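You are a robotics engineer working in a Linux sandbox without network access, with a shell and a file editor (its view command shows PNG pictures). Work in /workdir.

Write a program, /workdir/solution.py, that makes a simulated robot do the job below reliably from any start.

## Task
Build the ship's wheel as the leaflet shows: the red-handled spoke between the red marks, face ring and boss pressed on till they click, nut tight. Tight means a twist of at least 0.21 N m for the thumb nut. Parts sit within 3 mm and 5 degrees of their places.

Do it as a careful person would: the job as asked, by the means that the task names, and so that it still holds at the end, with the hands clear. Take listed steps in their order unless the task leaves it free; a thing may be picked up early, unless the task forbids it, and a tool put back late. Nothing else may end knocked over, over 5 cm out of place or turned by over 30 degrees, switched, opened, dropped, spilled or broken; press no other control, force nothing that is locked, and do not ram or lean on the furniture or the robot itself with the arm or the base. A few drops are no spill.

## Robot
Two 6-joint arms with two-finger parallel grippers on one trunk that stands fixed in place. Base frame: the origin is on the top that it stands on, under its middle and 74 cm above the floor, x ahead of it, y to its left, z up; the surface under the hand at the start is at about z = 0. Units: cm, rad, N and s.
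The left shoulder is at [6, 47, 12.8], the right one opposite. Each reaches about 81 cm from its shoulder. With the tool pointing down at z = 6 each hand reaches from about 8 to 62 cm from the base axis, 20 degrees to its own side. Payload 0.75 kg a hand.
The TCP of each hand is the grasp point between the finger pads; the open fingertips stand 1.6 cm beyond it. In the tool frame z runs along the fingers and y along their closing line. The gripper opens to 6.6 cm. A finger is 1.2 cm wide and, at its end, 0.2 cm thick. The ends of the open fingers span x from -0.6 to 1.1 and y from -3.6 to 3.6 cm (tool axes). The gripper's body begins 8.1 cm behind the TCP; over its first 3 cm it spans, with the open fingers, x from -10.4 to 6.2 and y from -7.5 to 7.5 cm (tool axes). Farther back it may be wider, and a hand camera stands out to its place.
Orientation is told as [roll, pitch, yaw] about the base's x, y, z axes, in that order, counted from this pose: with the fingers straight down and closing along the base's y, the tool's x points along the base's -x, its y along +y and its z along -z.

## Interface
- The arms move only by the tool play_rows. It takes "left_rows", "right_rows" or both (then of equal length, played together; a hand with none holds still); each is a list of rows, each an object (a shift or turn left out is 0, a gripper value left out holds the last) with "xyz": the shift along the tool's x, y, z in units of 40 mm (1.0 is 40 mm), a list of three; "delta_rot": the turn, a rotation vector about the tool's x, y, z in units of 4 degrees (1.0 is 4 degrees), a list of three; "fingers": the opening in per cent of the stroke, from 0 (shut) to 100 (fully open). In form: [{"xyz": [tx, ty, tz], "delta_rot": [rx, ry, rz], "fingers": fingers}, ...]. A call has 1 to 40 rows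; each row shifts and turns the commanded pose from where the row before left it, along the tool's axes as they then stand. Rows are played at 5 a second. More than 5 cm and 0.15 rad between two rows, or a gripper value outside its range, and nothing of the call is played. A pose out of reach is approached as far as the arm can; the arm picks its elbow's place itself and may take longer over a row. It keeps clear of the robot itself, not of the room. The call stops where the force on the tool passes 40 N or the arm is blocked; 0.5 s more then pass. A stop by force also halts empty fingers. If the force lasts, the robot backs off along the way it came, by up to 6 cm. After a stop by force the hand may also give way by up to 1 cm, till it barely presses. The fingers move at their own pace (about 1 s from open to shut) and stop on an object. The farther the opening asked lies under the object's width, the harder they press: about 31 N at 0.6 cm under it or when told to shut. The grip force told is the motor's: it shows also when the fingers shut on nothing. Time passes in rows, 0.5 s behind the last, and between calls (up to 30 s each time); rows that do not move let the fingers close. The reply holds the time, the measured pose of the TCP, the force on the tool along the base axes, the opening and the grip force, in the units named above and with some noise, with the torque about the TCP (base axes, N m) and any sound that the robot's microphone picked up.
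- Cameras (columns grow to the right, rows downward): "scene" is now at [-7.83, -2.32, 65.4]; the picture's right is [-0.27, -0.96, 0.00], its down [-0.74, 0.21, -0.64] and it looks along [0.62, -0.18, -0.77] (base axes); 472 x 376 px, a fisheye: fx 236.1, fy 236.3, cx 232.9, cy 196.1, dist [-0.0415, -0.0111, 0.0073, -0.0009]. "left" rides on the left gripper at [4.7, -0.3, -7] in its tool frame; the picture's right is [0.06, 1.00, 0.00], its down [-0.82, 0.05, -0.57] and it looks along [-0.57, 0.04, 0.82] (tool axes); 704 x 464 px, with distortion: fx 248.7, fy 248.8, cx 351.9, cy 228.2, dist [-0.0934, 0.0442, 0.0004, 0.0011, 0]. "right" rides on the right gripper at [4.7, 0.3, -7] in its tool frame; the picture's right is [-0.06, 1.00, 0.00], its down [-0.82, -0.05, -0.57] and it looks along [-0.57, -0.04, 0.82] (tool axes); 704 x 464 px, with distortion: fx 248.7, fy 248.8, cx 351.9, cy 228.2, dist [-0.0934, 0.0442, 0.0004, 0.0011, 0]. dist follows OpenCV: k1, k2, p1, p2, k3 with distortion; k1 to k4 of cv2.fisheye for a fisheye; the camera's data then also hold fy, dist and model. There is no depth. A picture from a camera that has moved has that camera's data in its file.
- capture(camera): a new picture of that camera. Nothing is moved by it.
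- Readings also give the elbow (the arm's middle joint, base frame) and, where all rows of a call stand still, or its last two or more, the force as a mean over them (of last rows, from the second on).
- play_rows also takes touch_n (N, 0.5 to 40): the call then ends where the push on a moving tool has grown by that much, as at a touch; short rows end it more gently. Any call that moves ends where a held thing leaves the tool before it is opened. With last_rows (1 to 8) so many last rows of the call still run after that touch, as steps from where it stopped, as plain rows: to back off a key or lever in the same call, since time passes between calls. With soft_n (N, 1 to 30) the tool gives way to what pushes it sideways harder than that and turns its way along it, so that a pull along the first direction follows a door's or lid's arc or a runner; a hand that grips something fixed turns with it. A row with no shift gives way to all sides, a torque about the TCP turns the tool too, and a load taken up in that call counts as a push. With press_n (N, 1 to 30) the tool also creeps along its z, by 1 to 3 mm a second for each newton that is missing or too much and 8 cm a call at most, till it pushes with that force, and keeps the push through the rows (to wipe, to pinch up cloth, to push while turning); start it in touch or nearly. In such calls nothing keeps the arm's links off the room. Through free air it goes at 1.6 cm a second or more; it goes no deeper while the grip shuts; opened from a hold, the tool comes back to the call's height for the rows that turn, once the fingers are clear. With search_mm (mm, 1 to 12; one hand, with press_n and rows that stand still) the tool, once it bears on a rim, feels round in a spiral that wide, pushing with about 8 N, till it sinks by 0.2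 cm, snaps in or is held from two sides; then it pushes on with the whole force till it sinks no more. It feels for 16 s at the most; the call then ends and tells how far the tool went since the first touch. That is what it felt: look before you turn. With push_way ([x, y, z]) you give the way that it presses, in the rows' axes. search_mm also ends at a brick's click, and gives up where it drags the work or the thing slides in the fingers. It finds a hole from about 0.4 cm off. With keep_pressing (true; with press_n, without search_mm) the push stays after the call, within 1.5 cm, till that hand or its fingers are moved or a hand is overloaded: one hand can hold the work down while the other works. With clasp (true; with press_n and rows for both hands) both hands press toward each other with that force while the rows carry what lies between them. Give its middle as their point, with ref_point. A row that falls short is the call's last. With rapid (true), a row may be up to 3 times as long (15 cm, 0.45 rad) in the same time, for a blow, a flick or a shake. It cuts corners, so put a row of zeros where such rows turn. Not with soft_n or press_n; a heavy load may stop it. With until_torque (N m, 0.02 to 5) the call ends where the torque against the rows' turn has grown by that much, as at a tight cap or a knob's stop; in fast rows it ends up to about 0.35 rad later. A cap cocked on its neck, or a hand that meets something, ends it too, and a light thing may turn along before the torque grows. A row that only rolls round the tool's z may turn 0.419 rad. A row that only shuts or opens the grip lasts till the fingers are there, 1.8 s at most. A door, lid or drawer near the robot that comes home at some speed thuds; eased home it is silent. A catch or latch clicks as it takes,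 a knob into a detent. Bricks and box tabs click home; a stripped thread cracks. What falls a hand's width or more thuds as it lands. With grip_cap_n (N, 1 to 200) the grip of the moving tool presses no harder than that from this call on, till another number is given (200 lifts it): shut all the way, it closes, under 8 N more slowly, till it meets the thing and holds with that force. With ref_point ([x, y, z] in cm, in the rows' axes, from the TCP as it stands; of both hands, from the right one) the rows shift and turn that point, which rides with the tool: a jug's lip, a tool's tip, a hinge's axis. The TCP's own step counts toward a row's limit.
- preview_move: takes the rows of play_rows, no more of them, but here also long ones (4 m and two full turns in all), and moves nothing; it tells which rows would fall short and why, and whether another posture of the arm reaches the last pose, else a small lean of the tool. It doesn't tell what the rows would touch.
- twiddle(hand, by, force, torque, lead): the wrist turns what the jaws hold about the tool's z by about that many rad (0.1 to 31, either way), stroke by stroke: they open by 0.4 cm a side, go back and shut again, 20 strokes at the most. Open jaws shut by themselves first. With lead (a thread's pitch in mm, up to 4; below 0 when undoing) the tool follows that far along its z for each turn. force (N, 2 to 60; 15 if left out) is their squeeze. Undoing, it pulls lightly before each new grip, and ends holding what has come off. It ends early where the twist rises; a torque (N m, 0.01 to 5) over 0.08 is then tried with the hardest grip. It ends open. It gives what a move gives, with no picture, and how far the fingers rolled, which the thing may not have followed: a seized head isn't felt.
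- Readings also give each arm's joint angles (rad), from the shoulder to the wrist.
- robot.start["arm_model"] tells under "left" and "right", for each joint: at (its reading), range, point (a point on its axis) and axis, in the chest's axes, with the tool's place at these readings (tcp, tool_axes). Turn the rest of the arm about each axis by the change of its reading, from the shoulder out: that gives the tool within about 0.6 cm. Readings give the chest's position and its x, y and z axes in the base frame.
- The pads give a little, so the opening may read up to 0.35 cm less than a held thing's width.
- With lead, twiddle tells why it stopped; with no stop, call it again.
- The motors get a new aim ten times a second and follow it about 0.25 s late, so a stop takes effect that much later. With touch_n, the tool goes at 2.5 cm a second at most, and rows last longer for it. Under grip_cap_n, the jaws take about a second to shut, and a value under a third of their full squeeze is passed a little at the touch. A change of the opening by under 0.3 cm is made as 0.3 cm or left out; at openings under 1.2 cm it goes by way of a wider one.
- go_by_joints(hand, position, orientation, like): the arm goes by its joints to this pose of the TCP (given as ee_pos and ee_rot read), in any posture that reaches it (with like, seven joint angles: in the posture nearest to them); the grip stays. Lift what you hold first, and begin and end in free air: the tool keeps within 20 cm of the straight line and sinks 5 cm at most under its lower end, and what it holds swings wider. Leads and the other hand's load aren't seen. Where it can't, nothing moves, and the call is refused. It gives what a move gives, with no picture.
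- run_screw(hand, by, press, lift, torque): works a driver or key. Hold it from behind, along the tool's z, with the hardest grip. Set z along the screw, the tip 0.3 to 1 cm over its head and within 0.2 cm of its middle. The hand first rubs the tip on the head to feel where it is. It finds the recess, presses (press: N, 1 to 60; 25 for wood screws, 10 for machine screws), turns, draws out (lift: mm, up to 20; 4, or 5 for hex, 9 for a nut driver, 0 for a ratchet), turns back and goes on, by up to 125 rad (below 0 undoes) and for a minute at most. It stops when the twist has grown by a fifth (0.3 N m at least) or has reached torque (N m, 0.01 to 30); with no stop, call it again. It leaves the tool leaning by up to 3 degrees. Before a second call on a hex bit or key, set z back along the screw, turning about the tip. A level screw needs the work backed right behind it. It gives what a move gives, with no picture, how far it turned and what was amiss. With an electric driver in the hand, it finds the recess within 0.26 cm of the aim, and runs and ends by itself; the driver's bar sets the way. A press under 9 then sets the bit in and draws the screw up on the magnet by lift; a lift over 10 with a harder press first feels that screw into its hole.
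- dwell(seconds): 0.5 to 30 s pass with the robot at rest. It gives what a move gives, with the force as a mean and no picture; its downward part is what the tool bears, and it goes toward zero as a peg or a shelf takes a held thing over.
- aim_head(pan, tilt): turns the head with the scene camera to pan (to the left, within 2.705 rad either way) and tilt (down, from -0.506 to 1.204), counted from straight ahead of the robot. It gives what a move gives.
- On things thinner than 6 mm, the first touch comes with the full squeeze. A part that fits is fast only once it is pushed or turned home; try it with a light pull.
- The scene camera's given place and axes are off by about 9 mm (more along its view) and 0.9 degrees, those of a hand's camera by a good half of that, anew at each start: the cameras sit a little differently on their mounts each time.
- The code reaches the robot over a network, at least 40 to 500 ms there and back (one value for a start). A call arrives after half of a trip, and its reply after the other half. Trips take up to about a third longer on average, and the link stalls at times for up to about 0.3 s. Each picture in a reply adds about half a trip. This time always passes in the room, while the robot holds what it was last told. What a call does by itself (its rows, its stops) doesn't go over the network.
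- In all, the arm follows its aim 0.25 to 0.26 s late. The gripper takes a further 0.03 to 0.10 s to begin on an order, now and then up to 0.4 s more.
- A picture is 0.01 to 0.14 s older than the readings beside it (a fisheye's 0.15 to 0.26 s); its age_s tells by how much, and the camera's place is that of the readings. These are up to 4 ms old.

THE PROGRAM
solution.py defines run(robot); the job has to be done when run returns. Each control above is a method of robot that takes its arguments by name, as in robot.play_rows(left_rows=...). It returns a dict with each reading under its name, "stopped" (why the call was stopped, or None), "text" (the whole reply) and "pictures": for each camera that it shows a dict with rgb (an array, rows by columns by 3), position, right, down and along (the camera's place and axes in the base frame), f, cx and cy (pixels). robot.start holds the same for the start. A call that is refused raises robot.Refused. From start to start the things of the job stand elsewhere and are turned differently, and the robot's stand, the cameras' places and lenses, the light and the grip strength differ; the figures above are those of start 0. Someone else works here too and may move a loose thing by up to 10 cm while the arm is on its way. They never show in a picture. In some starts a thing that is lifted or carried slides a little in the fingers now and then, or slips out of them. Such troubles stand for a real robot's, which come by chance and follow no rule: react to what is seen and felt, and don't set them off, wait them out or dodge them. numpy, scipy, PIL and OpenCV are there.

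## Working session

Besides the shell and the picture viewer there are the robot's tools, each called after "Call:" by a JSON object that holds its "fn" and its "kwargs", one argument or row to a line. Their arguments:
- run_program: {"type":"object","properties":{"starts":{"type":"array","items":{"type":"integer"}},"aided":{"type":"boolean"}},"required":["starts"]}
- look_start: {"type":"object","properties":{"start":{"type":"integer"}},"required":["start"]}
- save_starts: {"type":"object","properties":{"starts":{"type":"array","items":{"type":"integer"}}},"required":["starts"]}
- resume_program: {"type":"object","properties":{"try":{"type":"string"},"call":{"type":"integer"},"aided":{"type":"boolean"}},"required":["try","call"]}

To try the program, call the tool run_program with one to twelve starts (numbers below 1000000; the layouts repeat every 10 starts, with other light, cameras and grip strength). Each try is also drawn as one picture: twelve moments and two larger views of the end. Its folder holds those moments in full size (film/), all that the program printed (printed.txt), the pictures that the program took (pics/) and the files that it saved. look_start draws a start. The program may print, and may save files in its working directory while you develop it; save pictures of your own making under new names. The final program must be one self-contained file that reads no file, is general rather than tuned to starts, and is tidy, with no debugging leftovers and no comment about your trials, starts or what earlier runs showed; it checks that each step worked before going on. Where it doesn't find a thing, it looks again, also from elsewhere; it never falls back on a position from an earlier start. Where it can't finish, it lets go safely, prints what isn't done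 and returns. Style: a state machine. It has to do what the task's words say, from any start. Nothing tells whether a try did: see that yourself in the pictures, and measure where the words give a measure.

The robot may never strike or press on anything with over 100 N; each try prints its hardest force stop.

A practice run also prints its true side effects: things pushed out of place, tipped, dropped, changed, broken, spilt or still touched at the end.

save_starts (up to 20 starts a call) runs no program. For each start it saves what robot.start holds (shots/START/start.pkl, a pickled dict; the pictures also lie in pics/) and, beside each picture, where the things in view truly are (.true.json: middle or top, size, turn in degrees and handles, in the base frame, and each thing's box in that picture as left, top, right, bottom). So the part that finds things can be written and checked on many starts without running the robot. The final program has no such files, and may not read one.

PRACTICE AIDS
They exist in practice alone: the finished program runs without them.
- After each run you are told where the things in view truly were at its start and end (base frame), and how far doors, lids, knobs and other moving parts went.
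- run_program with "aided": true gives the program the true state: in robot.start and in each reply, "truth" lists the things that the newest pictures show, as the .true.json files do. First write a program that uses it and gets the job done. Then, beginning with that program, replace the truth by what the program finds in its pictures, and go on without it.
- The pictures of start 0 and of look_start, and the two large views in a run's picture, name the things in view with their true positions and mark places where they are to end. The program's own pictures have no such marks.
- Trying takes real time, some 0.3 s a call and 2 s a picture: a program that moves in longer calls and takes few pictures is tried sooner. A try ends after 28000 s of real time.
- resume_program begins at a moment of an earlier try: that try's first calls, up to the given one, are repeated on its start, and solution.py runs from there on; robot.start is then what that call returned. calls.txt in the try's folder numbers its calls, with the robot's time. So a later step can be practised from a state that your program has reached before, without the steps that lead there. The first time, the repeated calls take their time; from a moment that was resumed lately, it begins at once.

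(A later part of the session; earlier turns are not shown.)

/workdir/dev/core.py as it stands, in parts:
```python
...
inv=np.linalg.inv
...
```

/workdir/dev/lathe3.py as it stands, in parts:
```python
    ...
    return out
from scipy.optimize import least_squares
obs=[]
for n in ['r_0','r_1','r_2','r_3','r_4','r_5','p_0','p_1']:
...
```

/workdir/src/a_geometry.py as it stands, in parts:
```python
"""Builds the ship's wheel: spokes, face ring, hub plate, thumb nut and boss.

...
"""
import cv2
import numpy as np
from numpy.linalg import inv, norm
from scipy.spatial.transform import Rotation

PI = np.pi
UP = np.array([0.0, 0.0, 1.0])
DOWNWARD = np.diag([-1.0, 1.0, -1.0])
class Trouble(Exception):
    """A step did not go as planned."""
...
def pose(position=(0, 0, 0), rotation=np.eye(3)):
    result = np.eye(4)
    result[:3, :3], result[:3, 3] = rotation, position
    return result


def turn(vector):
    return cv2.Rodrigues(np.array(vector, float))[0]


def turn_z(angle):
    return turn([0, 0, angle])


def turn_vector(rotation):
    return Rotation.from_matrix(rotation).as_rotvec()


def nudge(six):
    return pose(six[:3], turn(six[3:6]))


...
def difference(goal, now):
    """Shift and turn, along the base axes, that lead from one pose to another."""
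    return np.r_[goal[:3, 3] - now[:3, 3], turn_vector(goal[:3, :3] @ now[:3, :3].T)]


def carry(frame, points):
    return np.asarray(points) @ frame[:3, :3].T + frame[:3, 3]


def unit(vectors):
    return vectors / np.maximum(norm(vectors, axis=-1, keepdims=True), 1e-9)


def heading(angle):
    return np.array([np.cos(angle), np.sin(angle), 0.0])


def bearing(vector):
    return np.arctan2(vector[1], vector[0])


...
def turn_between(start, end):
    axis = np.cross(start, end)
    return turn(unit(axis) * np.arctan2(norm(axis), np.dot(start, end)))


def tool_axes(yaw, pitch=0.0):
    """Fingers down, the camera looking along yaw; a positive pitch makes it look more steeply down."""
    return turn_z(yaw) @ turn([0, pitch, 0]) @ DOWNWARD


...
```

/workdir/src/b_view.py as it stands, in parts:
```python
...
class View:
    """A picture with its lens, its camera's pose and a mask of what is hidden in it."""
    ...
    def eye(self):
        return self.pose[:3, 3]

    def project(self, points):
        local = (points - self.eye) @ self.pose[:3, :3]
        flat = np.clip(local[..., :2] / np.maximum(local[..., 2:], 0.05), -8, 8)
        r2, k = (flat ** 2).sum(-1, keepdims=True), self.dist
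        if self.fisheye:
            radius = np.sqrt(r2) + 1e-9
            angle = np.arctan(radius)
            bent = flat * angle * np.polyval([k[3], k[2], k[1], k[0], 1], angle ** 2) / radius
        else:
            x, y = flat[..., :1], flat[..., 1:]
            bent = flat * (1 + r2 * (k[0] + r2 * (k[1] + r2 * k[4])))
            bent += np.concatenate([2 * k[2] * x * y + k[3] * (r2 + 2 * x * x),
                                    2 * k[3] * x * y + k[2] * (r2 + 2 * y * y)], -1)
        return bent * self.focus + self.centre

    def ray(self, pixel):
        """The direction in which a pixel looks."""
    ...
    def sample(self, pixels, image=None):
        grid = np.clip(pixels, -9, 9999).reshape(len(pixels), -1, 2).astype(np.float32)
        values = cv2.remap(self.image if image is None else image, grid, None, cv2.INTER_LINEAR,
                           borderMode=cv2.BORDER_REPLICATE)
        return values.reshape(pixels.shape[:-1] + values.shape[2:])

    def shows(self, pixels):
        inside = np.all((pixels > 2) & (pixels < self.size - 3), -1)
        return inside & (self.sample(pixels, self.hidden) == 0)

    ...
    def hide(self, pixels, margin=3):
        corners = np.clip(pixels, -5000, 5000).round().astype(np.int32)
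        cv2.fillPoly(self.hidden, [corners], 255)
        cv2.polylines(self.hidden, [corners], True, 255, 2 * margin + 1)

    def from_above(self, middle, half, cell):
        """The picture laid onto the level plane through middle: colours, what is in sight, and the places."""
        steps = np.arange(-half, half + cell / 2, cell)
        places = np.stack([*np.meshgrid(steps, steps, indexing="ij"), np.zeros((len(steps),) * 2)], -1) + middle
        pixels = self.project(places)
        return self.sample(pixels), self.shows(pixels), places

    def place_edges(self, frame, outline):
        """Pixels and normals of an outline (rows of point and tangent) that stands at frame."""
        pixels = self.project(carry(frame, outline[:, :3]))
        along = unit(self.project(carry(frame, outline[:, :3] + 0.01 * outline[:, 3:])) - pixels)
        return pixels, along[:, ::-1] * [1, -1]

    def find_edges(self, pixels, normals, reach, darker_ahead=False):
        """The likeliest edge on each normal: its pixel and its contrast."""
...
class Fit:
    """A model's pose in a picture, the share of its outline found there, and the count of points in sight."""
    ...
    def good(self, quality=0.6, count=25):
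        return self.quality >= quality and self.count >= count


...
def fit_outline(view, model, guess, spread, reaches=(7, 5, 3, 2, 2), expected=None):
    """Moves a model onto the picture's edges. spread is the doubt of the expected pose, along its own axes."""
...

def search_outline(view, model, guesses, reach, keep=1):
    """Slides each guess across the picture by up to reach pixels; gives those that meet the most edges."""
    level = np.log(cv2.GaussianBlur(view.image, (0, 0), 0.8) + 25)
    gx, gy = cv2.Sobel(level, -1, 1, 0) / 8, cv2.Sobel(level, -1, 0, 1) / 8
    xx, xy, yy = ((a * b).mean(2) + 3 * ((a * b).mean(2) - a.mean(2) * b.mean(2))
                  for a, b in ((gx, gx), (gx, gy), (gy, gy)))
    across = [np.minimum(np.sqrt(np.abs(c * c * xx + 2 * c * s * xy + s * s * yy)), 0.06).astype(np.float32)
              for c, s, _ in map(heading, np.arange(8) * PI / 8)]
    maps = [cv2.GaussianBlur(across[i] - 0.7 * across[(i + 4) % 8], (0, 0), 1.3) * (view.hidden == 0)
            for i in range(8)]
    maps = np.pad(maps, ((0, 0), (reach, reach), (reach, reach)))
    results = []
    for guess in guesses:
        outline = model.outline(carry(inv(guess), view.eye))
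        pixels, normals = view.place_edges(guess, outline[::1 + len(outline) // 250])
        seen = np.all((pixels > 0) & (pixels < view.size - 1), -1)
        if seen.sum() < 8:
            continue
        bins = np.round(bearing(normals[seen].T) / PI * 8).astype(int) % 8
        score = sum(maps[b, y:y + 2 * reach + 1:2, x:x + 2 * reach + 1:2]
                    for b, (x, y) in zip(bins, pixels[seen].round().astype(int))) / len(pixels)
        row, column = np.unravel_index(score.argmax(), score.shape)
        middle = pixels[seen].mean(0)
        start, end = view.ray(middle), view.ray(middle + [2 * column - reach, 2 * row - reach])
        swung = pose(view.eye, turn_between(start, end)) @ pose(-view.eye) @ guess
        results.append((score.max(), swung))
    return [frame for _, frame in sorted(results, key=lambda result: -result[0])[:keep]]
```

```bash
cd /workdir; python3 - <<'E'
s=open('src/b_view.py').read()
old=s[s.index('    def from_above('):s.index('    def place_edges(')]
new='''    def laid_onto(self, frame, half, cell):
        """The picture laid onto the x-y plane of a frame: colours, what is in sight, and the cells' places there."""
        steps = np.arange(-half, half + cell / 2, cell)
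        places = np.stack([*np.meshgrid(steps, steps), np.zeros((len(steps),) * 2)], -1)
        pixels = self.project(carry(frame, places))
        return self.sample(pixels), self.shows(pixels), places

'''
s=s.replace(old,new)
old=s[s.index('def search_outline('):]
new='''def edge_maps(image):
    """For each of eight directions, how clearly an edge with that normal passes each pixel (about 0 to 1)."""
    level = np.log(cv2.GaussianBlur(image, (0, 0), 0.8) + 25)
    gx, gy = cv2.Sobel(level, -1, 1, 0) / 8, cv2.Sobel(level, -1, 0, 1) / 8
    xx, xy, yy = (4 * (a * b).mean(2) - 3 * a.mean(2) * b.mean(2) for a, b in ((gx, gx), (gx, gy), (gy, gy)))
    across = [np.minimum(np.sqrt(np.abs(c * c * xx + 2 * c * s * xy + s * s * yy)) / 0.06, 1).astype(np.float32)
              for c, s, _ in map(heading, np.arange(8) * PI / 8)]
    return np.array([cv2.GaussianBlur(across[i] - 0.7 * across[(i + 4) % 8], (0, 0), 1.3) for i in range(8)])


def direction_bins(normals):
    return np.round(bearing(normals.T) / PI * 8).astype(int) % 8


def search_outline(view, model, guesses, reach, keep=1):
    """Slides each guess across the picture by up to reach pixels; gives those that meet the most edges."""
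    maps = np.pad(view.edges * (view.hidden == 0), ((0, 0), (reach, reach), (reach, reach)))
    results = []
    for guess in guesses:
        outline = model.outline(carry(inv(guess), view.eye))
        pixels, normals = view.place_edges(guess, outline[::1 + len(outline) // 250])
        seen = np.all((pixels > 0) & (pixels < view.size - 1), -1)
        if seen.sum() < 8:
            continue
        score = sum(maps[b, y:y + 2 * reach + 1:2, x:x + 2 * reach + 1:2]
                    for b, (x, y) in zip(direction_bins(normals[seen]), pixels[seen].round().astype(int)))
        row, column = np.unravel_index(score.argmax(), score.shape)
        middle = pixels[seen].mean(0)
        start, end = view.ray(middle), view.ray(middle + [2 * column - reach, 2 * row - reach])
        swung = pose(view.eye, turn_between(start, end)) @ pose(-view.eye) @ guess
        results.append((score.max() / len(pixels), pose(swung[:3, 3], guess[:3, :3])))
    return [frame for _, frame in sorted(results, key=lambda result: -result[0])[:keep]]


def best_fit(view, model, guesses, spread, reach, keep=2):
    """Searches about the guesses, then fits the most promising of them."""
    fits = [fit_outline(view, model, frame, spread, (4, 3, 2, 2))
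            for frame in search_outline(view, model, guesses, reach, keep)]
    return max(fits, key=lambda fit: fit.quality * np.sqrt(fit.count), default=Fit(guesses[0]))
'''
s=s.replace(old,new)
s=s.replace('''    def project(self''','''    @cached_property
    def edges(self):
        return edge_maps(self.image)

    def project(self''')
open('src/b_view.py','w').write(s)
s=open('src/a_geometry.py').read()
s=s.replace('import cv2\n','from functools import cached_property\n\nimport cv2\n').replace('from scipy.spatial','from scipy.optimize import least_squares\nfrom scipy.spatial')
s=s.replace('''def tool_axes(''','''def level(position, yaw=0.0):
    return pose(position, turn_z(yaw))


def levelled(frame):
    return level(frame[:3, 3], bearing(frame[:, 0]))


def tilt(frame):
    return np.arccos(np.clip(frame[2, 2], -1, 1))


def tool_axes(''')
open('src/a_geometry.py','w').write(s)
E
cat > src/c_models.py <<'E'


# ---------------------------------------------------------------- shapes

def line_edge(start, end, count):
    start, end = np.array(start, float), np.array(end, float)
    shares = np.arange(1, count + 1)[:, None] / (count + 1)
    return np.c_[start + shares * (end - start), np.tile(unit(end - start), (count, 1))]


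def arc_edge(radius, height, count, start=0.0, end=2 * PI, middle=(0, 0)):
    angles = start + (end - start) * (np.arange(count) + 0.5) / count
    cos, sin = np.cos(angles), np.sin(angles)
    return np.c_[middle[0] + radius * cos, middle[1] + radius * sin, np.full(count, height), -sin, cos, 0 * cos]


def circle(radius, height, count=24):
    return arc_edge(radius, height, count)[:, :3]


def moved(frame, outline):
    return np.c_[carry(frame, outline[:, :3]), outline[:, 3:] @ frame[:3, :3].T]


def unobstructed(outline, eye, filled, distances):
    """The part of an outline from which the way to the eye is free."""
    ways = outline[:, None, :3] + distances[:, None] * unit(eye - outline[:, :3])[:, None]
    return outline[~filled(ways).any(1)]


class Turned:
    """A shape turned about the z of its lathe frame, given by its section (radius, height).

    Its outline is made of its creases (circles), the given further edges and, where it is smooth, its silhouette.
    """
    CELL = 0.02

    def __init__(self, section, creases, spacing, smooth=False, further=(), lathe=np.eye(4)):
        self.section, self.lathe = np.array(section, float), lathe
        self.radius, self.height = self.section.max(0)
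        self.fixed = np.vstack([arc_edge(r, z, max(12, int(2 * PI * r / spacing))) for r, z in creases] + list(further))
        solid = np.zeros((int(self.height / self.CELL) + 9, int(self.radius / self.CELL) + 9), np.uint8)
        both_sides = np.vstack([self.section, self.section[::-1] * [-1, 1]]) if smooth else self.section
        cv2.fillPoly(solid, [(both_sides / self.CELL + [0, 4]).round().astype(np.int32)], 1)
        self.solid = cv2.erode(solid, np.ones((5, 5), np.uint8)).astype(bool)
        self.skin = np.zeros((0, 4))
        for start, end in zip(self.section[:-1], self.section[1:]):
            if smooth and end[1] > start[1]:
                count = max(1, round(norm(end - start) / spacing))
                places = start + (np.arange(count)[:, None] + 0.5) / count * (end - start)
                normals = np.tile(unit(end - start)[::-1] * [1, -1], (count, 1))
                self.skin = np.vstack([self.skin, np.c_[places, normals]])

    def filled(self, points):
        points = carry(inv(self.lathe), points)
        rows = np.clip(points[..., 2] / self.CELL + 4.5, 0, len(self.solid) - 1)
        columns = np.minimum(np.hypot(points[..., 0], points[..., 1]) / self.CELL + 0.5, self.solid.shape[1] - 1)
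        return self.solid[rows.astype(int), columns.astype(int)]

    def outline(self, eye):
        edges, spot = [self.fixed], carry(inv(self.lathe), eye)
        r, z, outward, upward = self.skin.T
        cosine = (r + upward / outward * (z - spot[2])) / max(norm(spot[:2]), 1e-6)
        for side in (1, -1):
            angles = bearing(spot) + side * np.arccos(np.clip(cosine, -1, 1))
            points = np.c_[r * np.cos(angles), r * np.sin(angles), z]
            normals = np.c_[outward * np.cos(angles), outward * np.sin(angles), upward]
            edges.append(np.c_[points, unit(np.cross(normals, spot - points))][np.abs(cosine) < 1])
        return unobstructed(moved(self.lathe, np.vstack(edges)), eye, self.filled, np.geomspace(0.08, 3, 16))

    def hide_in(self, view, frame):
        """Masks the shape in a view, so that its edges are not taken for those of another."""
        count = 48 if self.radius > 5 else 16
        circles = [view.project(carry(frame @ self.lathe, circle(r, z, count))) for r, z in self.section]
        for one, other in zip(circles[:-1], circles[1:]):
            for i in range(count):
                view.hide(np.array([one[i - 1], one[i], other[i], other[i - 1]]), 2)


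class Dome(Turned):
    """A convex turned shape without creases: its outline is its silhouette."""

    def __init__(self, section):
        super().__init__(section, section[1:2], 0.2, smooth=True)
        self.cloud = np.vstack([circle(r, z, 48) for r, z in section])

    def outline(self, eye):
        towards = unit(self.cloud.mean(0) - eye)
        outward = circle(1, 0, 64) @ turn_between(-UP, towards).T
        rays = (self.cloud - eye) / ((self.cloud - eye) @ towards)[:, None]
        return np.c_[self.cloud[(rays @ outward.T).argmax(0)], np.cross(outward, towards)]


class WheelShape:
    """The wheel back and the parts that are on it; x runs along the slot between the red marks."""
    OUTER, INNER, HUB, POST, BASE, SLOT = 9.6, 7.43, 3.0, 1.2, 10.0, 0.65
    TOP, SLOT_FLOOR, FLOOR, STUD_TOP, PIN_TOP, PIN_CIRCLE = 3.45, 2.27, 1.33, 6.2, 4.3, 8.52
    PITCH = PI / 4
    PIN = Turned([(0, 0), (0.285, 0), (0.285, 0.7), (0.2, 0.85), (0, 0.85)], [(0.285, 0)], 0.15, smooth=True)
    STUD = Turned([(0, 0), (0.4, 0), (0.4, 2.55), (0.3, 2.7), (0, 2.7)], [(0.4, 0), (0.3, 2.7)], 0.2, smooth=True)

    def __init__(self):
        half = self.PITCH / 2
        edges = [arc_edge(self.INNER, self.FLOOR, 10, -half, half), arc_edge(self.HUB, self.FLOOR, 4, -half, half),
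                 arc_edge(self.HUB, self.TOP, 3, half - 0.1, half + 0.1),
                 arc_edge(self.HUB, self.SLOT_FLOOR, 3, -0.15, 0.15),
                 arc_edge(self.POST, self.TOP + 0.07, 3, -half, half), arc_edge(self.BASE, 0.07, 5, -half, half)]
        for radius in (self.OUTER, self.INNER):
            gap = np.arcsin((self.SLOT + 0.15) / radius)
            edges += [arc_edge(radius, self.TOP, 12, gap, self.PITCH - gap),
                      arc_edge(radius, self.SLOT_FLOOR, 2, -0.04, 0.04)]
        for y in (self.SLOT, -self.SLOT):
            edges += [line_edge((self.INNER, y, self.TOP), (self.OUTER, y, self.TOP), 7),
                      line_edge((self.INNER, y, self.SLOT_FLOOR), (self.OUTER, y, self.SLOT_FLOOR), 4),
                      line_edge((1.6, y, self.TOP), (self.HUB - 0.1, y, self.TOP), 4)]
        self.fixed = np.vstack([moved(level((0, 0, 0), k * self.PITCH), np.vstack(edges)) for k in range(8)])
        self.pins = [self.PIN_CIRCLE * heading(half + k * PI / 2) + self.TOP * UP for k in range(4)]
        self.pieces = [(self.PIN, pose(pin)) for pin in self.pins] + [(self.STUD, pose((0, 0, 3.5)))]
        self.covers = []
        self.recent = (np.full(3, np.inf), None)

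    def add(self, shape, place, centred):
        """Takes a part in; the edges of one that centres itself count as the wheel's."""
        (self.pieces if centred else self.covers).append((shape, place))
        self.recent = (np.full(3, np.inf), None)

    def filled(self, points):
        radius = np.hypot(points[..., 0], points[..., 1])
        aside = np.abs(radius * np.sin(wrap(np.arctan2(points[..., 1], points[..., 0]), self.PITCH)))
        raised = (radius < self.HUB - 0.03) | ((radius > self.INNER + 0.03) & (radius < self.OUTER - 0.03))
        slotted = (aside < self.SLOT + 0.03) & (radius > self.POST - 0.03)
        floor = np.where(radius < self.BASE - 0.03, self.FLOOR, -1)
        result = points[..., 2] < np.where(raised, np.where(slotted, self.SLOT_FLOOR, self.TOP), floor)
        for shape, place in self.pieces + self.covers:
            result |= shape.filled(carry(inv(place), points))
        return result

    def outline(self, eye):
        if norm(eye - self.recent[0]) > 0.3:
            edges = [moved(place, shape.outline(carry(inv(place), eye))) for shape, place in self.pieces]
            distances = np.r_[0.1, 0.2, np.arange(0.35, 6, 0.3)]
            self.recent = (eye, unobstructed(np.vstack([self.fixed] + edges), eye, self.filled, distances))
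        return self.recent[1]


EYELETS = [WheelShape.PIN_CIRCLE * heading(k * PI / 2) + 1.27 * UP for k in range(4)]
SPOKE_SHAPE = Turned(
    [(0, 0), (0.53, 0), (0.55, 1.93), (0.71, 2.2), (0.70, 2.43), (0.50, 2.76), (0.59, 3.3), (0.71, 3.98), (0.57, 4.8),
     (0.50, 5.29), (0.72, 5.61), (0.71, 5.74), (0.54, 6.02), (0.55, 8.65), (0.72, 8.65), (0.72, 9.0), (0.44, 9.44),
     (0.56, 10.22), (0.67, 11.18), (0.72, 11.92), (0.63, 12.65), (0.36, 13.1), (0, 13.1)],
    [(0.53, 0), (0.72, 8.65), (0.36, 13.1)], 0.15, smooth=True, lathe=pose((-4, 0, 0), turn([0, PI / 2, 0])))
RING_SHAPE = Turned(
    [(7.4, 0), (9.6, 0), (9.6, 0.9), (9.3, 1.2), (7.7, 1.2), (7.4, 0.9), (7.4, 0)],
    [(9.6, 0), (7.4, 0), (9.6, 0.9), (7.4, 0.9), (9.3, 1.2), (7.7, 1.2)], 0.6,
    further=[arc_edge(radius, eyelet[2], 10, middle=eyelet) for eyelet in EYELETS for radius in (0.335, 0.575)])
PLATE_SHAPE = Turned([(0.445, 0), (2.8, 0), (2.8, 0.78), (2.6, 1), (0.445, 1), (0.445, 0)],
                     [(2.8, 0), (2.8, 0.78), (2.6, 1), (0.445, 1), (0.445, 0)], 0.15)
NUT_SHAPE = Turned([(0.4, 0), (1.48, 0), (1.48, 1), (0.4, 1), (0.4, 0)],
                   [(1.48, 0), (1.48, 1), (0.4, 1), (0.4, 0)], 0.12)
BOSS_SHAPE = Dome([(0, 0), (1.29, 0), (1.29, 0.91), (1.13, 1.25), (0.89, 1.5), (0.45, 1.65), (0, 1.7)])
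E
cat > src/d_parts.py <<'E'


# ---------------------------------------------------------------- finding the parts

def tints(colours):
    """The logarithms of red over green and of green over blue."""
    logs = np.log(colours + 12)
    return logs[..., 0] - logs[..., 1], logs[..., 1] - logs[..., 2]


def is_red(colours):
    red, yellow = tints(colours)
    return (red > 0.5) & (red - yellow > 0.45)


def is_wood(colours):
    return tints(colours)[0] > 0.2


def is_plain_wood(colours):
    return is_wood(colours) & ~is_red(colours)


def is_not_wood(colours):
    return ~is_wood(colours)


def is_blue(colours):
    return tints(colours)[1] < -0.1


def is_not_blue(colours):
    return ~is_blue(colours)


def is_brass(colours):
    return (tints(colours)[1] > 0.45) | (colours[..., 0] > 240)


def is_grey(colours):
    return np.hypot(*tints(colours)) < 0.25


class Part:
    """A kind of thing: its shape, the heights at which it may rest, and the colours it shows at given points."""

    def __init__(self, name, shape, heights, probes, face, period=None, cell=0.15):
        self.name, self.shape, self.heights, self.probes = name, shape, heights, probes
        self.face, self.period, self.cell = face, period, cell

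    def looks_right(self, view, frame):
        """Whether the colours are right, as far as they are in sight."""
        seen = [(test, view.colours(carry(frame, points))) for points, test in self.probes]
        return all(len(colours) == 0 or test(colours).mean() > 0.45 for test, colours in seen)

    def fit(self, view, guesses, spread, reach):
        return best_fit(view, self.shape, guesses, spread, reach)

    def sweep(self, view, middle, half, height, count):
        """The places on a level plane at which the picture looks most like this part."""
        plane = pose((middle[0], middle[1], height + self.face))
        colours, seen, places = view.laid_onto(plane, half, self.cell)
        border = int(10 / self.cell) + 2
        size = len(seen)
        maps = np.pad(edge_maps(colours) * seen, ((0, 0), (border, border), (border, border)))
        shades = [np.pad(cv2.GaussianBlur((test(colours) * seen).astype(np.float32), (0, 0), 1), border)
                  for _, test in self.probes]
        outline = self.shape.outline(np.array([0.5, 0, 500]))
        outline = outline[np.abs(outline[:, 2] - self.face) < 0.35]
        outline = outline[::1 + len(outline) // 70]

        def mean_at(layers, points):
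            cells = (points[:, :2] / self.cell).round().astype(int) + border
            return sum(layer[y:y + size, x:x + size] for layer, (x, y) in zip(layers, cells)) / len(cells)

        best, yaws = np.zeros((size, size), np.float32), np.zeros((size, size))
        for yaw in np.arange(0, self.period or 0.01, 0.07):
            turned = level((0, 0, 0), yaw)
            edges = moved(turned, outline)
            score = 2 * mean_at([maps[b] for b in direction_bins(np.cross(edges[:, 3:], UP))], edges)
            for shade, (points, _) in zip(shades, self.probes):
                score += mean_at([shade] * len(points), carry(turned, points)) / len(shades)
            yaws[score > best], best = yaw, np.maximum(best, score)
        found = []
        for _ in range(count):
            cell = np.unravel_index(best.argmax(), best.shape)
            found.append(level(carry(plane, places[cell]) - self.face * UP, yaws[cell]))
            best[norm(places - places[cell], axis=-1) < 1.2] = 0
        return found

    def find_all(self, view, middle, half, count=4):
        """Fits of the parts of this kind that lie about the middle, the best first."""
        fits = []
        for height in self.heights:
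            for guess in self.sweep(view, middle, half, height, count):
                if self.looks_right(view, guess):
                    fit = self.fit(view, [guess], (1, 1, 0.7, 0.03, 0.03, 0.1 if self.period else 0.001), 4)
                    if fit.good(0.55) and self.looks_right(view, fit.pose):
                        fits.append(fit)
        return sorted(fits, key=lambda fit: -fit.quality * np.sqrt(fit.count))


class Ring(Part):
    """The ring's edges lie close together, so its eyelets are found first."""

    def fit(self, view, guesses, spread, reach):
        guess, cell = guesses[0], 0.06
        plane = guess @ pose(EYELETS[0][2] * UP)
        colours, seen, places = view.laid_onto(plane, 11, cell)
        radius = np.hypot(*np.mgrid[-12:13, -12:13]) * cell
        pattern = -1.5 * (radius < 0.27) + ((radius > 0.33) & (radius < 0.53)) - 0.3 * (radius > 0.61)
        match = np.pad(cv2.matchTemplate(np.log(colours[..., 1] + 20), pattern.astype(np.float32),
                                         cv2.TM_CCOEFF_NORMED), 12) * seen
        peaks = (match > 0.5) & (match == cv2.dilate(match, np.ones((15, 15))))
        peaks &= np.abs(norm(places, axis=-1) - WheelShape.PIN_CIRCLE) < 1.3
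        spots, strengths = places[peaks], match[peaks] ** 3
        if len(spots) < 2:
            return Fit(guess)
        angles = bearing(spots.T)
        agreement = (np.abs(wrap(angles - angles[:, None], PI / 2)) < 0.2) * strengths
        yaw = wrap(angles[agreement.sum(1).argmax()], PI / 2)
        guess = guess @ level((0, 0, 0), yaw)
        near = [(np.abs(wrap(angles - yaw - k * PI / 2)) < 0.2) * strengths for k in range(4)]
        eyelets = [eyelet for eyelet, weights in zip(EYELETS, near) if weights.any()]
        pixels = view.project(carry(plane, [spots[weights.argmax()] for weights in near if weights.any()]))
        if len(eyelets) < 2:
            return Fit(guess)
        change = least_squares(lambda six: np.r_[2 * (view.project(carry(guess @ nudge(six), eyelets)) - pixels).ravel(),
                                                 six / np.r_[spread[:5], 0.2]], np.zeros(6), loss="soft_l1").x
        return fit_outline(view, self.shape, guess @ nudge(change), np.r_[spread[:5], 0.2], (2, 2, 2))


def along_spoke(start, end):
    return line_edge((start, 0, 0.3), (end, 0, 0.3), 6)[:, :3]


SPOKE = Part("spoke", SPOKE_SHAPE, (2.35, 0.8), [(along_spoke(-4, 4.6), is_plain_wood),
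                                                 (along_spoke(5, 9), is_plain_wood)], 0, 2 * PI)
RED_SPOKE = Part("red-handled spoke", SPOKE_SHAPE, (2.35, 0.8), [(along_spoke(-4, 4.6), is_plain_wood),
                                                                 (along_spoke(5, 9), is_red)], 0, 2 * PI)
RING = Ring("face ring", RING_SHAPE, (1.2,), [(circle(8.5, 1.2), is_wood)], 1.1, cell=0.25)
PLATE = Part("hub plate", PLATE_SHAPE, (0.6,), [(circle(1.6, 1, 12), is_brass)], 0.95)
NUT = Part("thumb nut", NUT_SHAPE, (0.6,), [(circle(0.95, 1, 12), is_grey)], 1, cell=0.1)
BOSS = Part("boss", BOSS_SHAPE, (0.6,), [(circle(0.7, 1.55, 12), is_red)], 0.9, cell=0.12)
WHEEL_PROBES = [(circle(8.5, 3.45), is_wood), (circle(5.2, 2.5), is_blue)]
E
cat > src/e_arm.py <<'E'


# ---------------------------------------------------------------- the arms

class Chain:
    """The kinematics of one arm."""
    LIVE = [0, 1, 3, 4, 5, 6]

    def __init__(self, model, chest):
        self.at, self.limits = np.array(model["at"])[self.LIVE], np.array(model["range"])[self.LIVE]
        self.points = np.array(model["point"])[self.LIVE] + chest
        self.axes = unit(np.array(model["axis"])[self.LIVE])
        self.home = pose(model["tcp"] + chest, Rotation.from_matrix(np.array(model["tool_axes"]).T).as_matrix())

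    def unfold(self, joints):
        """The tool's pose, and a point and the axis of each joint."""
        frame, points, axes = np.eye(4), [], []
        for axis, point, change in zip(self.axes, self.points, joints - self.at):
            points.append(carry(frame, point))
            axes.append(frame[:3, :3] @ axis)
            rotation = turn(axis * change)
            frame = frame @ pose(point - rotation @ point, rotation)
        return frame @ self.home, np.array(points), np.array(axes)

    def forward(self, joints):
        return self.unfold(joints)[0]

    def jacobian(self, joints):
        tool, points, axes = self.unfold(joints)
        return np.c_[np.cross(axes, tool[:3, 3] - points), axes].T

    def inverse(self, goal, seed):
        """The joint angles next to seed that give a pose; None where it is out of reach."""
        joints = np.array(seed, float)
        for _ in range(40):
            step = np.linalg.lstsq(self.jacobian(joints), difference(goal, self.forward(joints)), rcond=None)[0]
            joints += step * min(1, 0.4 / (np.abs(step).max() + 1e-9))
            if np.abs(step).max() < 1e-4:
                return joints
        return None


def finger_outline(opening):
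    """The fingers' edges in the tool's frame, each running so that the finger lies on the side of its normal."""
    edges = []
    for side in (1, -1):
        y = opening / 2
        for start, end, count in (((0.811, y, 1.6), (-0.169, y, 1.6), 6), ((-0.169, y, 1.6), (-2.57, y + 0.666, -5), 24),
                                  ((1.433, y + 1.551, -1.5), (0.811, y + 0.197, 1.6), 20)):
            ends = np.array([start, end]) * [1, side, 1]
            edges.append(line_edge(*ends[::side], count))
    return np.vstack(edges)


class Arm:
    """One arm with its camera. Its goals and views are in true poses, as far as its calibration goes."""
    STROKE = 6.6
    STIFFNESS = np.array([40.0, 90.0, 90.0, 20.0, 30.0, 10.0])

    def __init__(self, robot, side):
        self.robot, self.side = robot, side
        self.sign = 1 if side == "left" else -1
        self.chain = Chain(robot.start["arm_model"][side], np.array(robot.start["chest position"]))
        sin, cos = np.sin(0.6127), np.cos(0.6127)
        self.given_mount = (pose(rotation=turn_z(-0.0602 * self.sign))
                            @ pose((4.75, 0, -7.027), [[0, -cos, -sin], [1, 0, 0], [0, -sin, cos]]))
        self.mount, self.offsets = self.given_mount, np.zeros(6)
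        self.learnt, self.lesson = np.zeros((2, 6)), None
        self.take(robot.start)
        self.upright = self.joints.copy()
        self.aim = self.chain.forward(self.joints + self.lead(self.joints, np.zeros(6)))

    @property
    def shoulder(self):
        return self.chain.points[1]

    @property
    def tool(self):
        return self.chain.forward(self.joints + self.offsets)

    def take(self, reply):
        self.reply = reply
        read = pose(reply[self.side + "_ee_pos"],
                    Rotation.from_euler("xyz", reply[self.side + "_ee_rot"]).as_matrix() @ DOWNWARD)
        angles = np.array(reply[self.side + "_joint angles"])[Chain.LIVE]
        solved = self.chain.inverse(read, angles)
        self.joints = solved if solved is not None and np.abs(solved - angles).max() < 0.01 else angles
        self.opening = reply[self.side + "_opening"]

    # Seeing

    def look(self):
        view = View(self.robot.capture(camera=self.side)["pictures"][self.side])
        solved = self.chain.inverse(view.pose @ inv(self.given_mount), self.joints)
        self.joints = self.joints if solved is None else solved
        view.joints, view.tool = self.joints, self.tool
        view.pose = view.tool @ self.mount
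        for side in (1, -1):
            y = self.opening / 2
            corners = [(-2.57, y + 0.67, -5), (-0.17, y, 1.6), (0.81, y, 1.6), (0.81, y + 0.2, 1.6), (1.57, y + 1.86, -2.2),
                       (1.57, y + 5, -2.2), (1.57, y + 9, -2.2), (-2.57, y + 9, -5), (-2.57, y + 4, -5)]
            view.hide(view.project(carry(view.tool, np.array(corners) * [1, side, 1])))
        if DEBUG: DEBUG.view(self, view)  #DBG
        return view

    def calibrate_mount(self, views, openings):
        """Finds where the camera sits on the hand from the fingers' outline; gives the share of it that was found."""
        def placed(view, opening, change):
            view.pose = pose(self.given_mount[:3, 3] + change[:3], turn(change[3:]) @ self.given_mount[:3, :3])
            return view.place_edges(np.eye(4), finger_outline(opening))

        def contrast(change):
            pixels, normals = placed(views[0], openings[0], change)
            return (views[0].sample(pixels - 3 * normals, shade) - views[0].sample(pixels + 3 * normals, shade)).mean()

        def misses(change):
            return np.concatenate([((placed(view, opening, change)[0] - targets) * normals).sum(1) * weights
                                   for view, opening, targets, normals, weights in matches])

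        shade = cv2.GaussianBlur(np.clip(views[0].image.max(2), 50, 120), (0, 0), 2)
        steps = np.arange(-1.5, 1.51, 0.15)
        change = max((np.array([x, y, z, 0, 0, 0]) for x in steps for y in steps[3:-3] for z in steps[::2]), key=contrast)
        for reach in (6, 4, 3, 2):
            matches = []
            for view, opening in zip(views, openings):
                pixels, normals = placed(view, opening, change)
                targets, strength = view.find_edges(pixels, normals, reach, darker_ahead=True)
                matches.append((view, opening, targets, normals, np.sqrt(np.minimum(strength / 0.15, 1))))
            change = least_squares(lambda six: np.r_[misses(six), 0.3 * six / [0.5, 0.5, 0.5, 0.006, 0.006, 0.006]],
                                   change, loss="cauchy", f_scale=0.3 * reach).x
        share = np.mean(np.abs(misses(change)) < 0.7)
        self.mount = views[0].pose
        return share

    def calibrate_joints(self, sightings):
        """Fits the joints' offsets to sightings (joint angles, pose in the camera) of the resting wheel.

        Gives the largest miss that is left, in cm.
        """
        top = pose(WheelShape.TOP * UP)

        def misses(values):
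            wheel = level((values[12], values[13], 0), values[14]) @ top
            mount = self.mount @ nudge(values[6:12])
            return np.array([difference(self.chain.forward(joints + values[:6]) @ mount @ seen @ top, wheel)
                             for joints, seen in sightings])

        first = self.chain.forward(sightings[0][0] + self.offsets) @ self.mount @ sightings[0][1]
        doubt = [0.015, 0.015, 0.015, 0.05, 0.05, 0.05, 0.05, 0.05, 0.1, 0.003, 0.003, 0.003]
        values = least_squares(lambda values: np.r_[(misses(values) / np.repeat([0.07, 0.004], 3)).ravel(),
                                                    values[:12] / doubt],
                               np.r_[self.offsets, np.zeros(6), first[:2, 3], bearing(first[:, 0])], loss="soft_l1").x
        worst = norm(misses(values)[:, :3], axis=1).max()
        if DEBUG: DEBUG.log("calibration", self.side, np.degrees(values[:6]), values[6:], misses(values).std(0))  #DBG
        self.offsets, self.mount = values[:6], self.mount @ nudge(values[6:12])
        return worst

    # Moving

    def solve(self, goal):
        """The joint readings for a true pose of the tool; None where the arm can't hold it well."""
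        joints = self.chain.inverse(goal, self.upright)
        if joints is None:
            return None
        joints = wrap(joints - self.offsets)
        inside = np.all((joints > self.chain.limits[:, 0] + 0.1) & (joints < self.chain.limits[:, 1] - 0.1))
        return joints if inside and joints[2] > 0.55 and joints[4] > 0.15 else None

    def lead(self, joints, ways):
        """How far each motor's aim must lead its joint, against load and friction, to move it that way or hold it."""
        tool, points, _ = self.chain.unfold(joints)
        reach, forearm = norm((tool[:3, 3] - points[1])[:2]), norm((tool[:3, 3] - points[2])[:2])
        middle = np.array([0, -0.47 * reach, -0.25 * forearm, 0, 1, 0]) / 1000
        half = np.array([4, 0.41 * reach, 0.35 * forearm, 6.5, 5, 5]) / 1000
        return middle + ways * half + (self.learnt[0] * (1 - ways) + self.learnt[1] * (1 + ways)) / 2

    def learn(self):
        """Corrects the leads by what the last free move fell short."""
        if self.lesson is not None:
            goal, ways = self.lesson
            short = np.clip(goal - self.joints, -0.01, 0.01)
            self.learnt += 0.8 * short * np.array([ways < 0, ways > 0])
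            if DEBUG: DEBUG.lesson(self, goal, ways)  #DBG
        self.lesson = None

    def rows_to(self, aims):
        rows = []
        for aim in aims:
            step = inv(self.aim) @ aim
            spin = turn_vector(step[:3, :3])
            count = int(max(norm(step[:3, 3]) / 4.8, norm(spin) / 0.145)) + 1
            rows += [{"xyz": (turn(-spin * i / count) @ step[:3, 3] / count / 4).tolist(),
                      "delta_rot": (np.degrees(spin) / count / 4).tolist()} for i in range(count)]
            self.aim = aim
        return rows

    def play(self, rows, **options):
        """Plays rows; tells whether they ran to their end."""
        for first in range(0, len(rows), 40):
            self.take(self.robot.play_rows(**{self.side + "_rows": rows[first:first + 40]}, **options))
            if self.reply["stopped"] or any("out of reach" in key for key in self.reply):
                self.rebase()
                return False
        return True

    def rebase(self):
        """After a stop or a move that the robot led, its aim is only roughly known."""
        self.aim = self.chain.forward(self.joints + self.lead(self.joints, np.zeros(6)))
        self.lesson, self.aim_known = None, False

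    aim_known = False

    def restore_aim(self):
        """Sets the aim anew, in free air."""
        if not self.aim_known:
            try:
                self.take(self.robot.go_by_joints(
                    hand=self.side, position=self.aim[:3, 3].tolist(), like=self.reply[self.side + "_joint angles"],
                    orientation=Rotation.from_matrix(self.aim[:3, :3] @ DOWNWARD).as_euler("xyz").tolist()))
                self.lesson, self.aim_known = None, True
            except self.robot.Refused:
                pass

    def path_to(self, goals, step):
        """Joint readings along straight lines through the goals."""
        path = [self.joints]
        for goal in goals:
            first, last = path[-1], self.solve(goal)
            if last is None:
                raise Trouble(f"the {self.side} hand can't reach {goal[:3, 3].round()}")
            start = self.chain.forward(first + self.offsets)[:3, 3]
            count = int(max(norm(goal[:3, 3] - start) / step, np.abs(last - first).max() / 0.12)) + 1
            for share in np.arange(1, count + 1) / count:
                between = first + share * (last - first) + self.offsets
                frame = pose(start + share * (goal[:3, 3] - start), self.chain.forward(between)[:3, :3])
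                solved = self.chain.inverse(frame, between)
                path.append((between if solved is None else solved) - self.offsets)
        return path

    HOLD, RELAX = 2, True

    def move(self, *goals, step=2.5, free=True):
        """Moves through the goals; step is the way for one row. A free move expects no contact."""
        self.learn()
        path = self.path_to(goals, step)
        ways, at, aims = np.zeros(6), path[0], []
        for joints in path[1:]:
            moving = np.abs(joints - at) > 0.0004
            ways, at = np.where(moving, np.sign(joints - at), ways), np.where(moving, joints, at)
            if not aims:
                aims.append(path[0] + self.lead(path[0], ways))
            aims.append(joints + self.lead(joints, ways))
        aims += [aims[-1]] * self.HOLD
        if free and self.RELAX:
            aims.append(path[-1] + self.lead(path[-1], np.zeros(6)))
        if not self.play(self.rows_to([self.chain.forward(joints) for joints in aims])):
            raise Trouble(f"the {self.side} arm was stopped: {self.reply['stopped'] or 'out of reach'}")
        self.lesson = (path[-1], ways) if free else None

    def set_opening(self, opening, **options):
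        self.play([{"fingers": 100 * opening / self.STROKE}] * 2, **options)
E
cat > dev/debug.py <<'E'
import pickle, time, os
np.set_printoptions(precision=3, suppress=True, linewidth=220)
class Spy:
    def __init__(s, robot):
        s.r = robot; s.start = robot.start; s.Refused = robot.Refused; s.n = 0; s.t = robot.start.get('time', 0); s.truth = robot.start.get('truth')
    def __getattr__(s, name):
        def call(**k):
            brief = {a: (len(b) if a.endswith('rows') and isinstance(b, list) else b) for a, b in k.items() if a not in ('like', 'position', 'orientation')}
            try: r = getattr(s.r, name)(**k)
            except s.Refused as e:
                DEBUG.log('REFUSED', name, brief, e); raise
            s.n += 1; s.t = r.get('time', s.t); s.truth = r.get('truth') or s.truth
            if name == 'capture': s.rgb = r['pictures'][k['camera']]
            extra = {a: b for a, b in r.items() if not a.startswith(('left_', 'right_', 'chest', 'head')) and a not in ('time', 'text', 'pictures', 'truth', 'taken') and b is not None}
            h = k.get('hand') or ('left' if 'left_rows' in k else 'right')
            print(s.n, s.t, name, brief, *([r[h + '_ee_pos'], 'F', r[h + '_ft_force'], 'M', r[h + '_moment'], r[h + '_opening'], r[h + '_grip_force']] if h + '_ee_pos' in r else []), extra or '', file=DEBUG.calls, flush=True)
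            if extra: DEBUG.log('   >>', name, extra)
            return r
        return call
class Debug:
    def __init__(s):
        s.f = open('log.txt', 'w'); s.calls = open('mycalls.txt', 'w'); s.les = open('lessons.txt', 'w'); s.k = 0; s.robot = None; os.makedirs('v', exist_ok=True); s.pending = None
    def wrap(s, robot):
        s.robot = Spy(robot); return s.robot
    def log(s, *a):
        print('[%d %.0f v%d]' % (s.robot.n, s.robot.t, s.k), *[np.round(x, 3) if isinstance(x, (float, np.floating)) else x for x in a], file=s.f, flush=True)
    def view(s, arm, view):
        s.flush(); s.k += 1; view.number = s.k; view.fits = []; pic = s.robot.rgb
        cv2.imwrite('v/%03d.jpg' % s.k, pic['rgb'][..., ::-1], [1, 95])
        s.pending = (view, dict({a: b for a, b in pic.items() if a != 'rgb'}, pose=view.pose.copy(), tool=view.tool, hidden=cv2.imencode('.png', view.hidden)[1], side=arm and arm.side, opening=arm and arm.opening, truth=s.robot.truth))
        s.flush()
    def flush(s):
        if s.pending: pickle.dump(dict(s.pending[1], fits=s.pending[0].fits), open('v/%03d.pkl' % s.pending[0].number, 'wb'))
    def fit(s, view, frame, points, found, name):
        if hasattr(view, 'fits'): view.fits.append((name, frame, view.project(carry(frame, points)).astype(np.float16), found))
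    def lesson(s, arm, goal, ways):
        print(s.robot.n, arm.side[0], ways.astype(int), ((goal - arm.joints) * 1000).round(1), (10 * difference(arm.chain.forward(goal), arm.chain.forward(arm.joints))[:3]).round(1), (arm.learnt * 1000).round(0).ravel(), file=s.les, flush=True)
    def true(s, name):
        return [t for t in (s.robot.truth or []) if t['name'] == name]
DEBUG = Debug()
E
cat > build.py <<'E'
"""build.py [dev file ...]: with files, a practice build; without, the final one."""
import sys, glob, re
text = ''.join(open(f).read() for f in sorted(glob.glob('/workdir/src/*.py')))
if len(sys.argv) > 1:
    text += '\n\n' + open('/workdir/dev/debug.py').read()
    for f in sys.argv[1:]: text += '\n\n' + open('/workdir/dev/' + f).read()
else:
    text = ''.join(l for l in text.splitlines(True) if not l.rstrip().endswith('#DBG'))
    assert 'DEBUG' not in text
compile(text, 'solution.py', 'exec')
open('/workdir/solution.py', 'w').write(text)
print(len(text.splitlines()), 'lines')
E
cat > dev/x1.py <<'E'
def run(robot):
    robot = DEBUG.wrap(robot); arm = Arm(robot, 'left'); rng = np.random.default_rng(1)
    arm.restore_aim(); P = np.array([27, 2, 12.]); arm.move(pose(P, tool_axes(0.3)))
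    def wrench():
        r = arm.reply; J = arm.chain.jacobian(arm.joints); F = np.array(r['left_ft_force']); M = np.array(r['left_moment'])
        return J[:3].T @ F / 100 + J[3:].T @ M, F
    arm.play([{}] * 5); q0 = arm.chain.inverse(arm.aim, arm.joints)
    for j in range(6):
        out = []
        for s in (1, -1):
            d = np.zeros(6); d[j] = s * [3, 12, 7, 4, 3, 3][j] / 1000
            arm.play(arm.rows_to([arm.chain.forward(q0 + d)])); arm.play([{}] * 5); out.append((q0 + d - arm.joints, *wrench()))
        de = out[0][0] - out[1][0]; DEBUG.log(j, 'de', de * 1000, 'dtau', out[0][1] - out[1][1], 'dF', out[0][2] - out[1][2], 'K', (out[0][1] - out[1][1])[j] / de[j])
    for hold, relax in ((2, True), (0, True), (4, True), (2, False)):
        arm.HOLD, arm.RELAX = hold, relax
        for i in range(4):
            g = pose(P + rng.uniform(-1, 1, 3) * 4, tool_axes(rng.uniform(-.5, 1))); e = []
            for k in range(3):
                arm.move(g); arm.look(); e.append((10 * difference(g, arm.tool)[:3]).round(1))
            t = arm.tool; arm.take(robot.dwell(seconds=3)); arm.look()
            DEBUG.log(hold, relax, *e, 'creep', (10 * difference(arm.tool, t)[:3]).round(1))
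    DEBUG.flush()
E
python3 build.py x1.py
```

```text
917 lines
```

Call:
{"fn": "run_program", "kwargs": {
  "starts": [10],
  "aided": true
}}

```text
start 10: the program ran to its end; ended at 211 s after 155 calls; force stops 0; side effects: none; picture: runs/007_start10/film.png
truly, at the start (base frame, cm): wheel back middle [21.1, -0.9, 3.1], turned 152.0 degrees; red handled spoke middle [30.1, 30.9, 2.3], turned -87.0 degrees; spoke middle [30.3, 27.1, 2.3], turned -87.0 degrees; spoke middle [30.5, 23.3, 2.3], turned -87.0 degrees; spoke middle [29.2, 49.8, 2.3], turned -87.0 degrees; spoke middle [29.4, 46.0, 2.3], turned -87.0 degrees; spoke middle [29.5, 42.3, 2.3], turned -87.0 degrees; spoke middle [29.7, 38.5, 2.3], turned -87.0 degrees; spoke middle [29.9, 34.7, 2.3], turned -87.0 degrees; hub plate middle [28.6, -31.7, 1.4], turned -88.0 degrees; face ring middle [27.1, -30.9, 2.2], turned 16.0 degrees; thumb nut middle [33.8, -47.0, 1.4], turned -88.0 degrees; red boss middle [24.9, -49.0, 1.8], turned 179.0 degrees; leaflet middle [55.0, -2.3, 13.3], turned -91.0 degrees; wheel parts board middle [29.3, 36.6, 1.3], turned -87.0 degrees; wheel parts board middle [28.8, -35.7, 0.8], turned -88.0 degrees
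truly, at the end (base frame, cm): wheel back middle [21.1, -0.9, 3.1], turned 152.0 degrees; red handled spoke middle [30.1, 30.9, 2.3], turned -87.0 degrees; spoke middle [30.3, 27.1, 2.3], turned -87.0 degrees; spoke middle [30.5, 23.3, 2.3], turned -87.0 degrees; spoke middle [29.2, 49.8, 2.3], turned -87.0 degrees; spoke middle [29.4, 46.0, 2.3], turned -87.0 degrees; spoke middle [29.5, 42.3, 2.3], turned -87.0 degrees; spoke middle [29.7, 38.5, 2.3], turned -87.0 degrees; spoke middle [29.9, 34.7, 2.3], turned -87.0 degrees; hub plate middle [28.6, -31.7, 1.4], turned -88.0 degrees; face ring middle [27.1, -30.9, 2.2], turned 16.0 degrees; thumb nut middle [33.8, -47.0, 1.4], turned -88.0 degrees; red boss middle [24.9, -49.0, 1.8], turned 179.0 degrees; leaflet middle [55.0, -2.3, 13.3], turned -91.0 degrees; wheel parts board middle [28.8, -35.7, 0.8], turned -88.0 degrees; wheel parts board middle [29.3, 36.6, 1.3], turned -87.0 degrees
```

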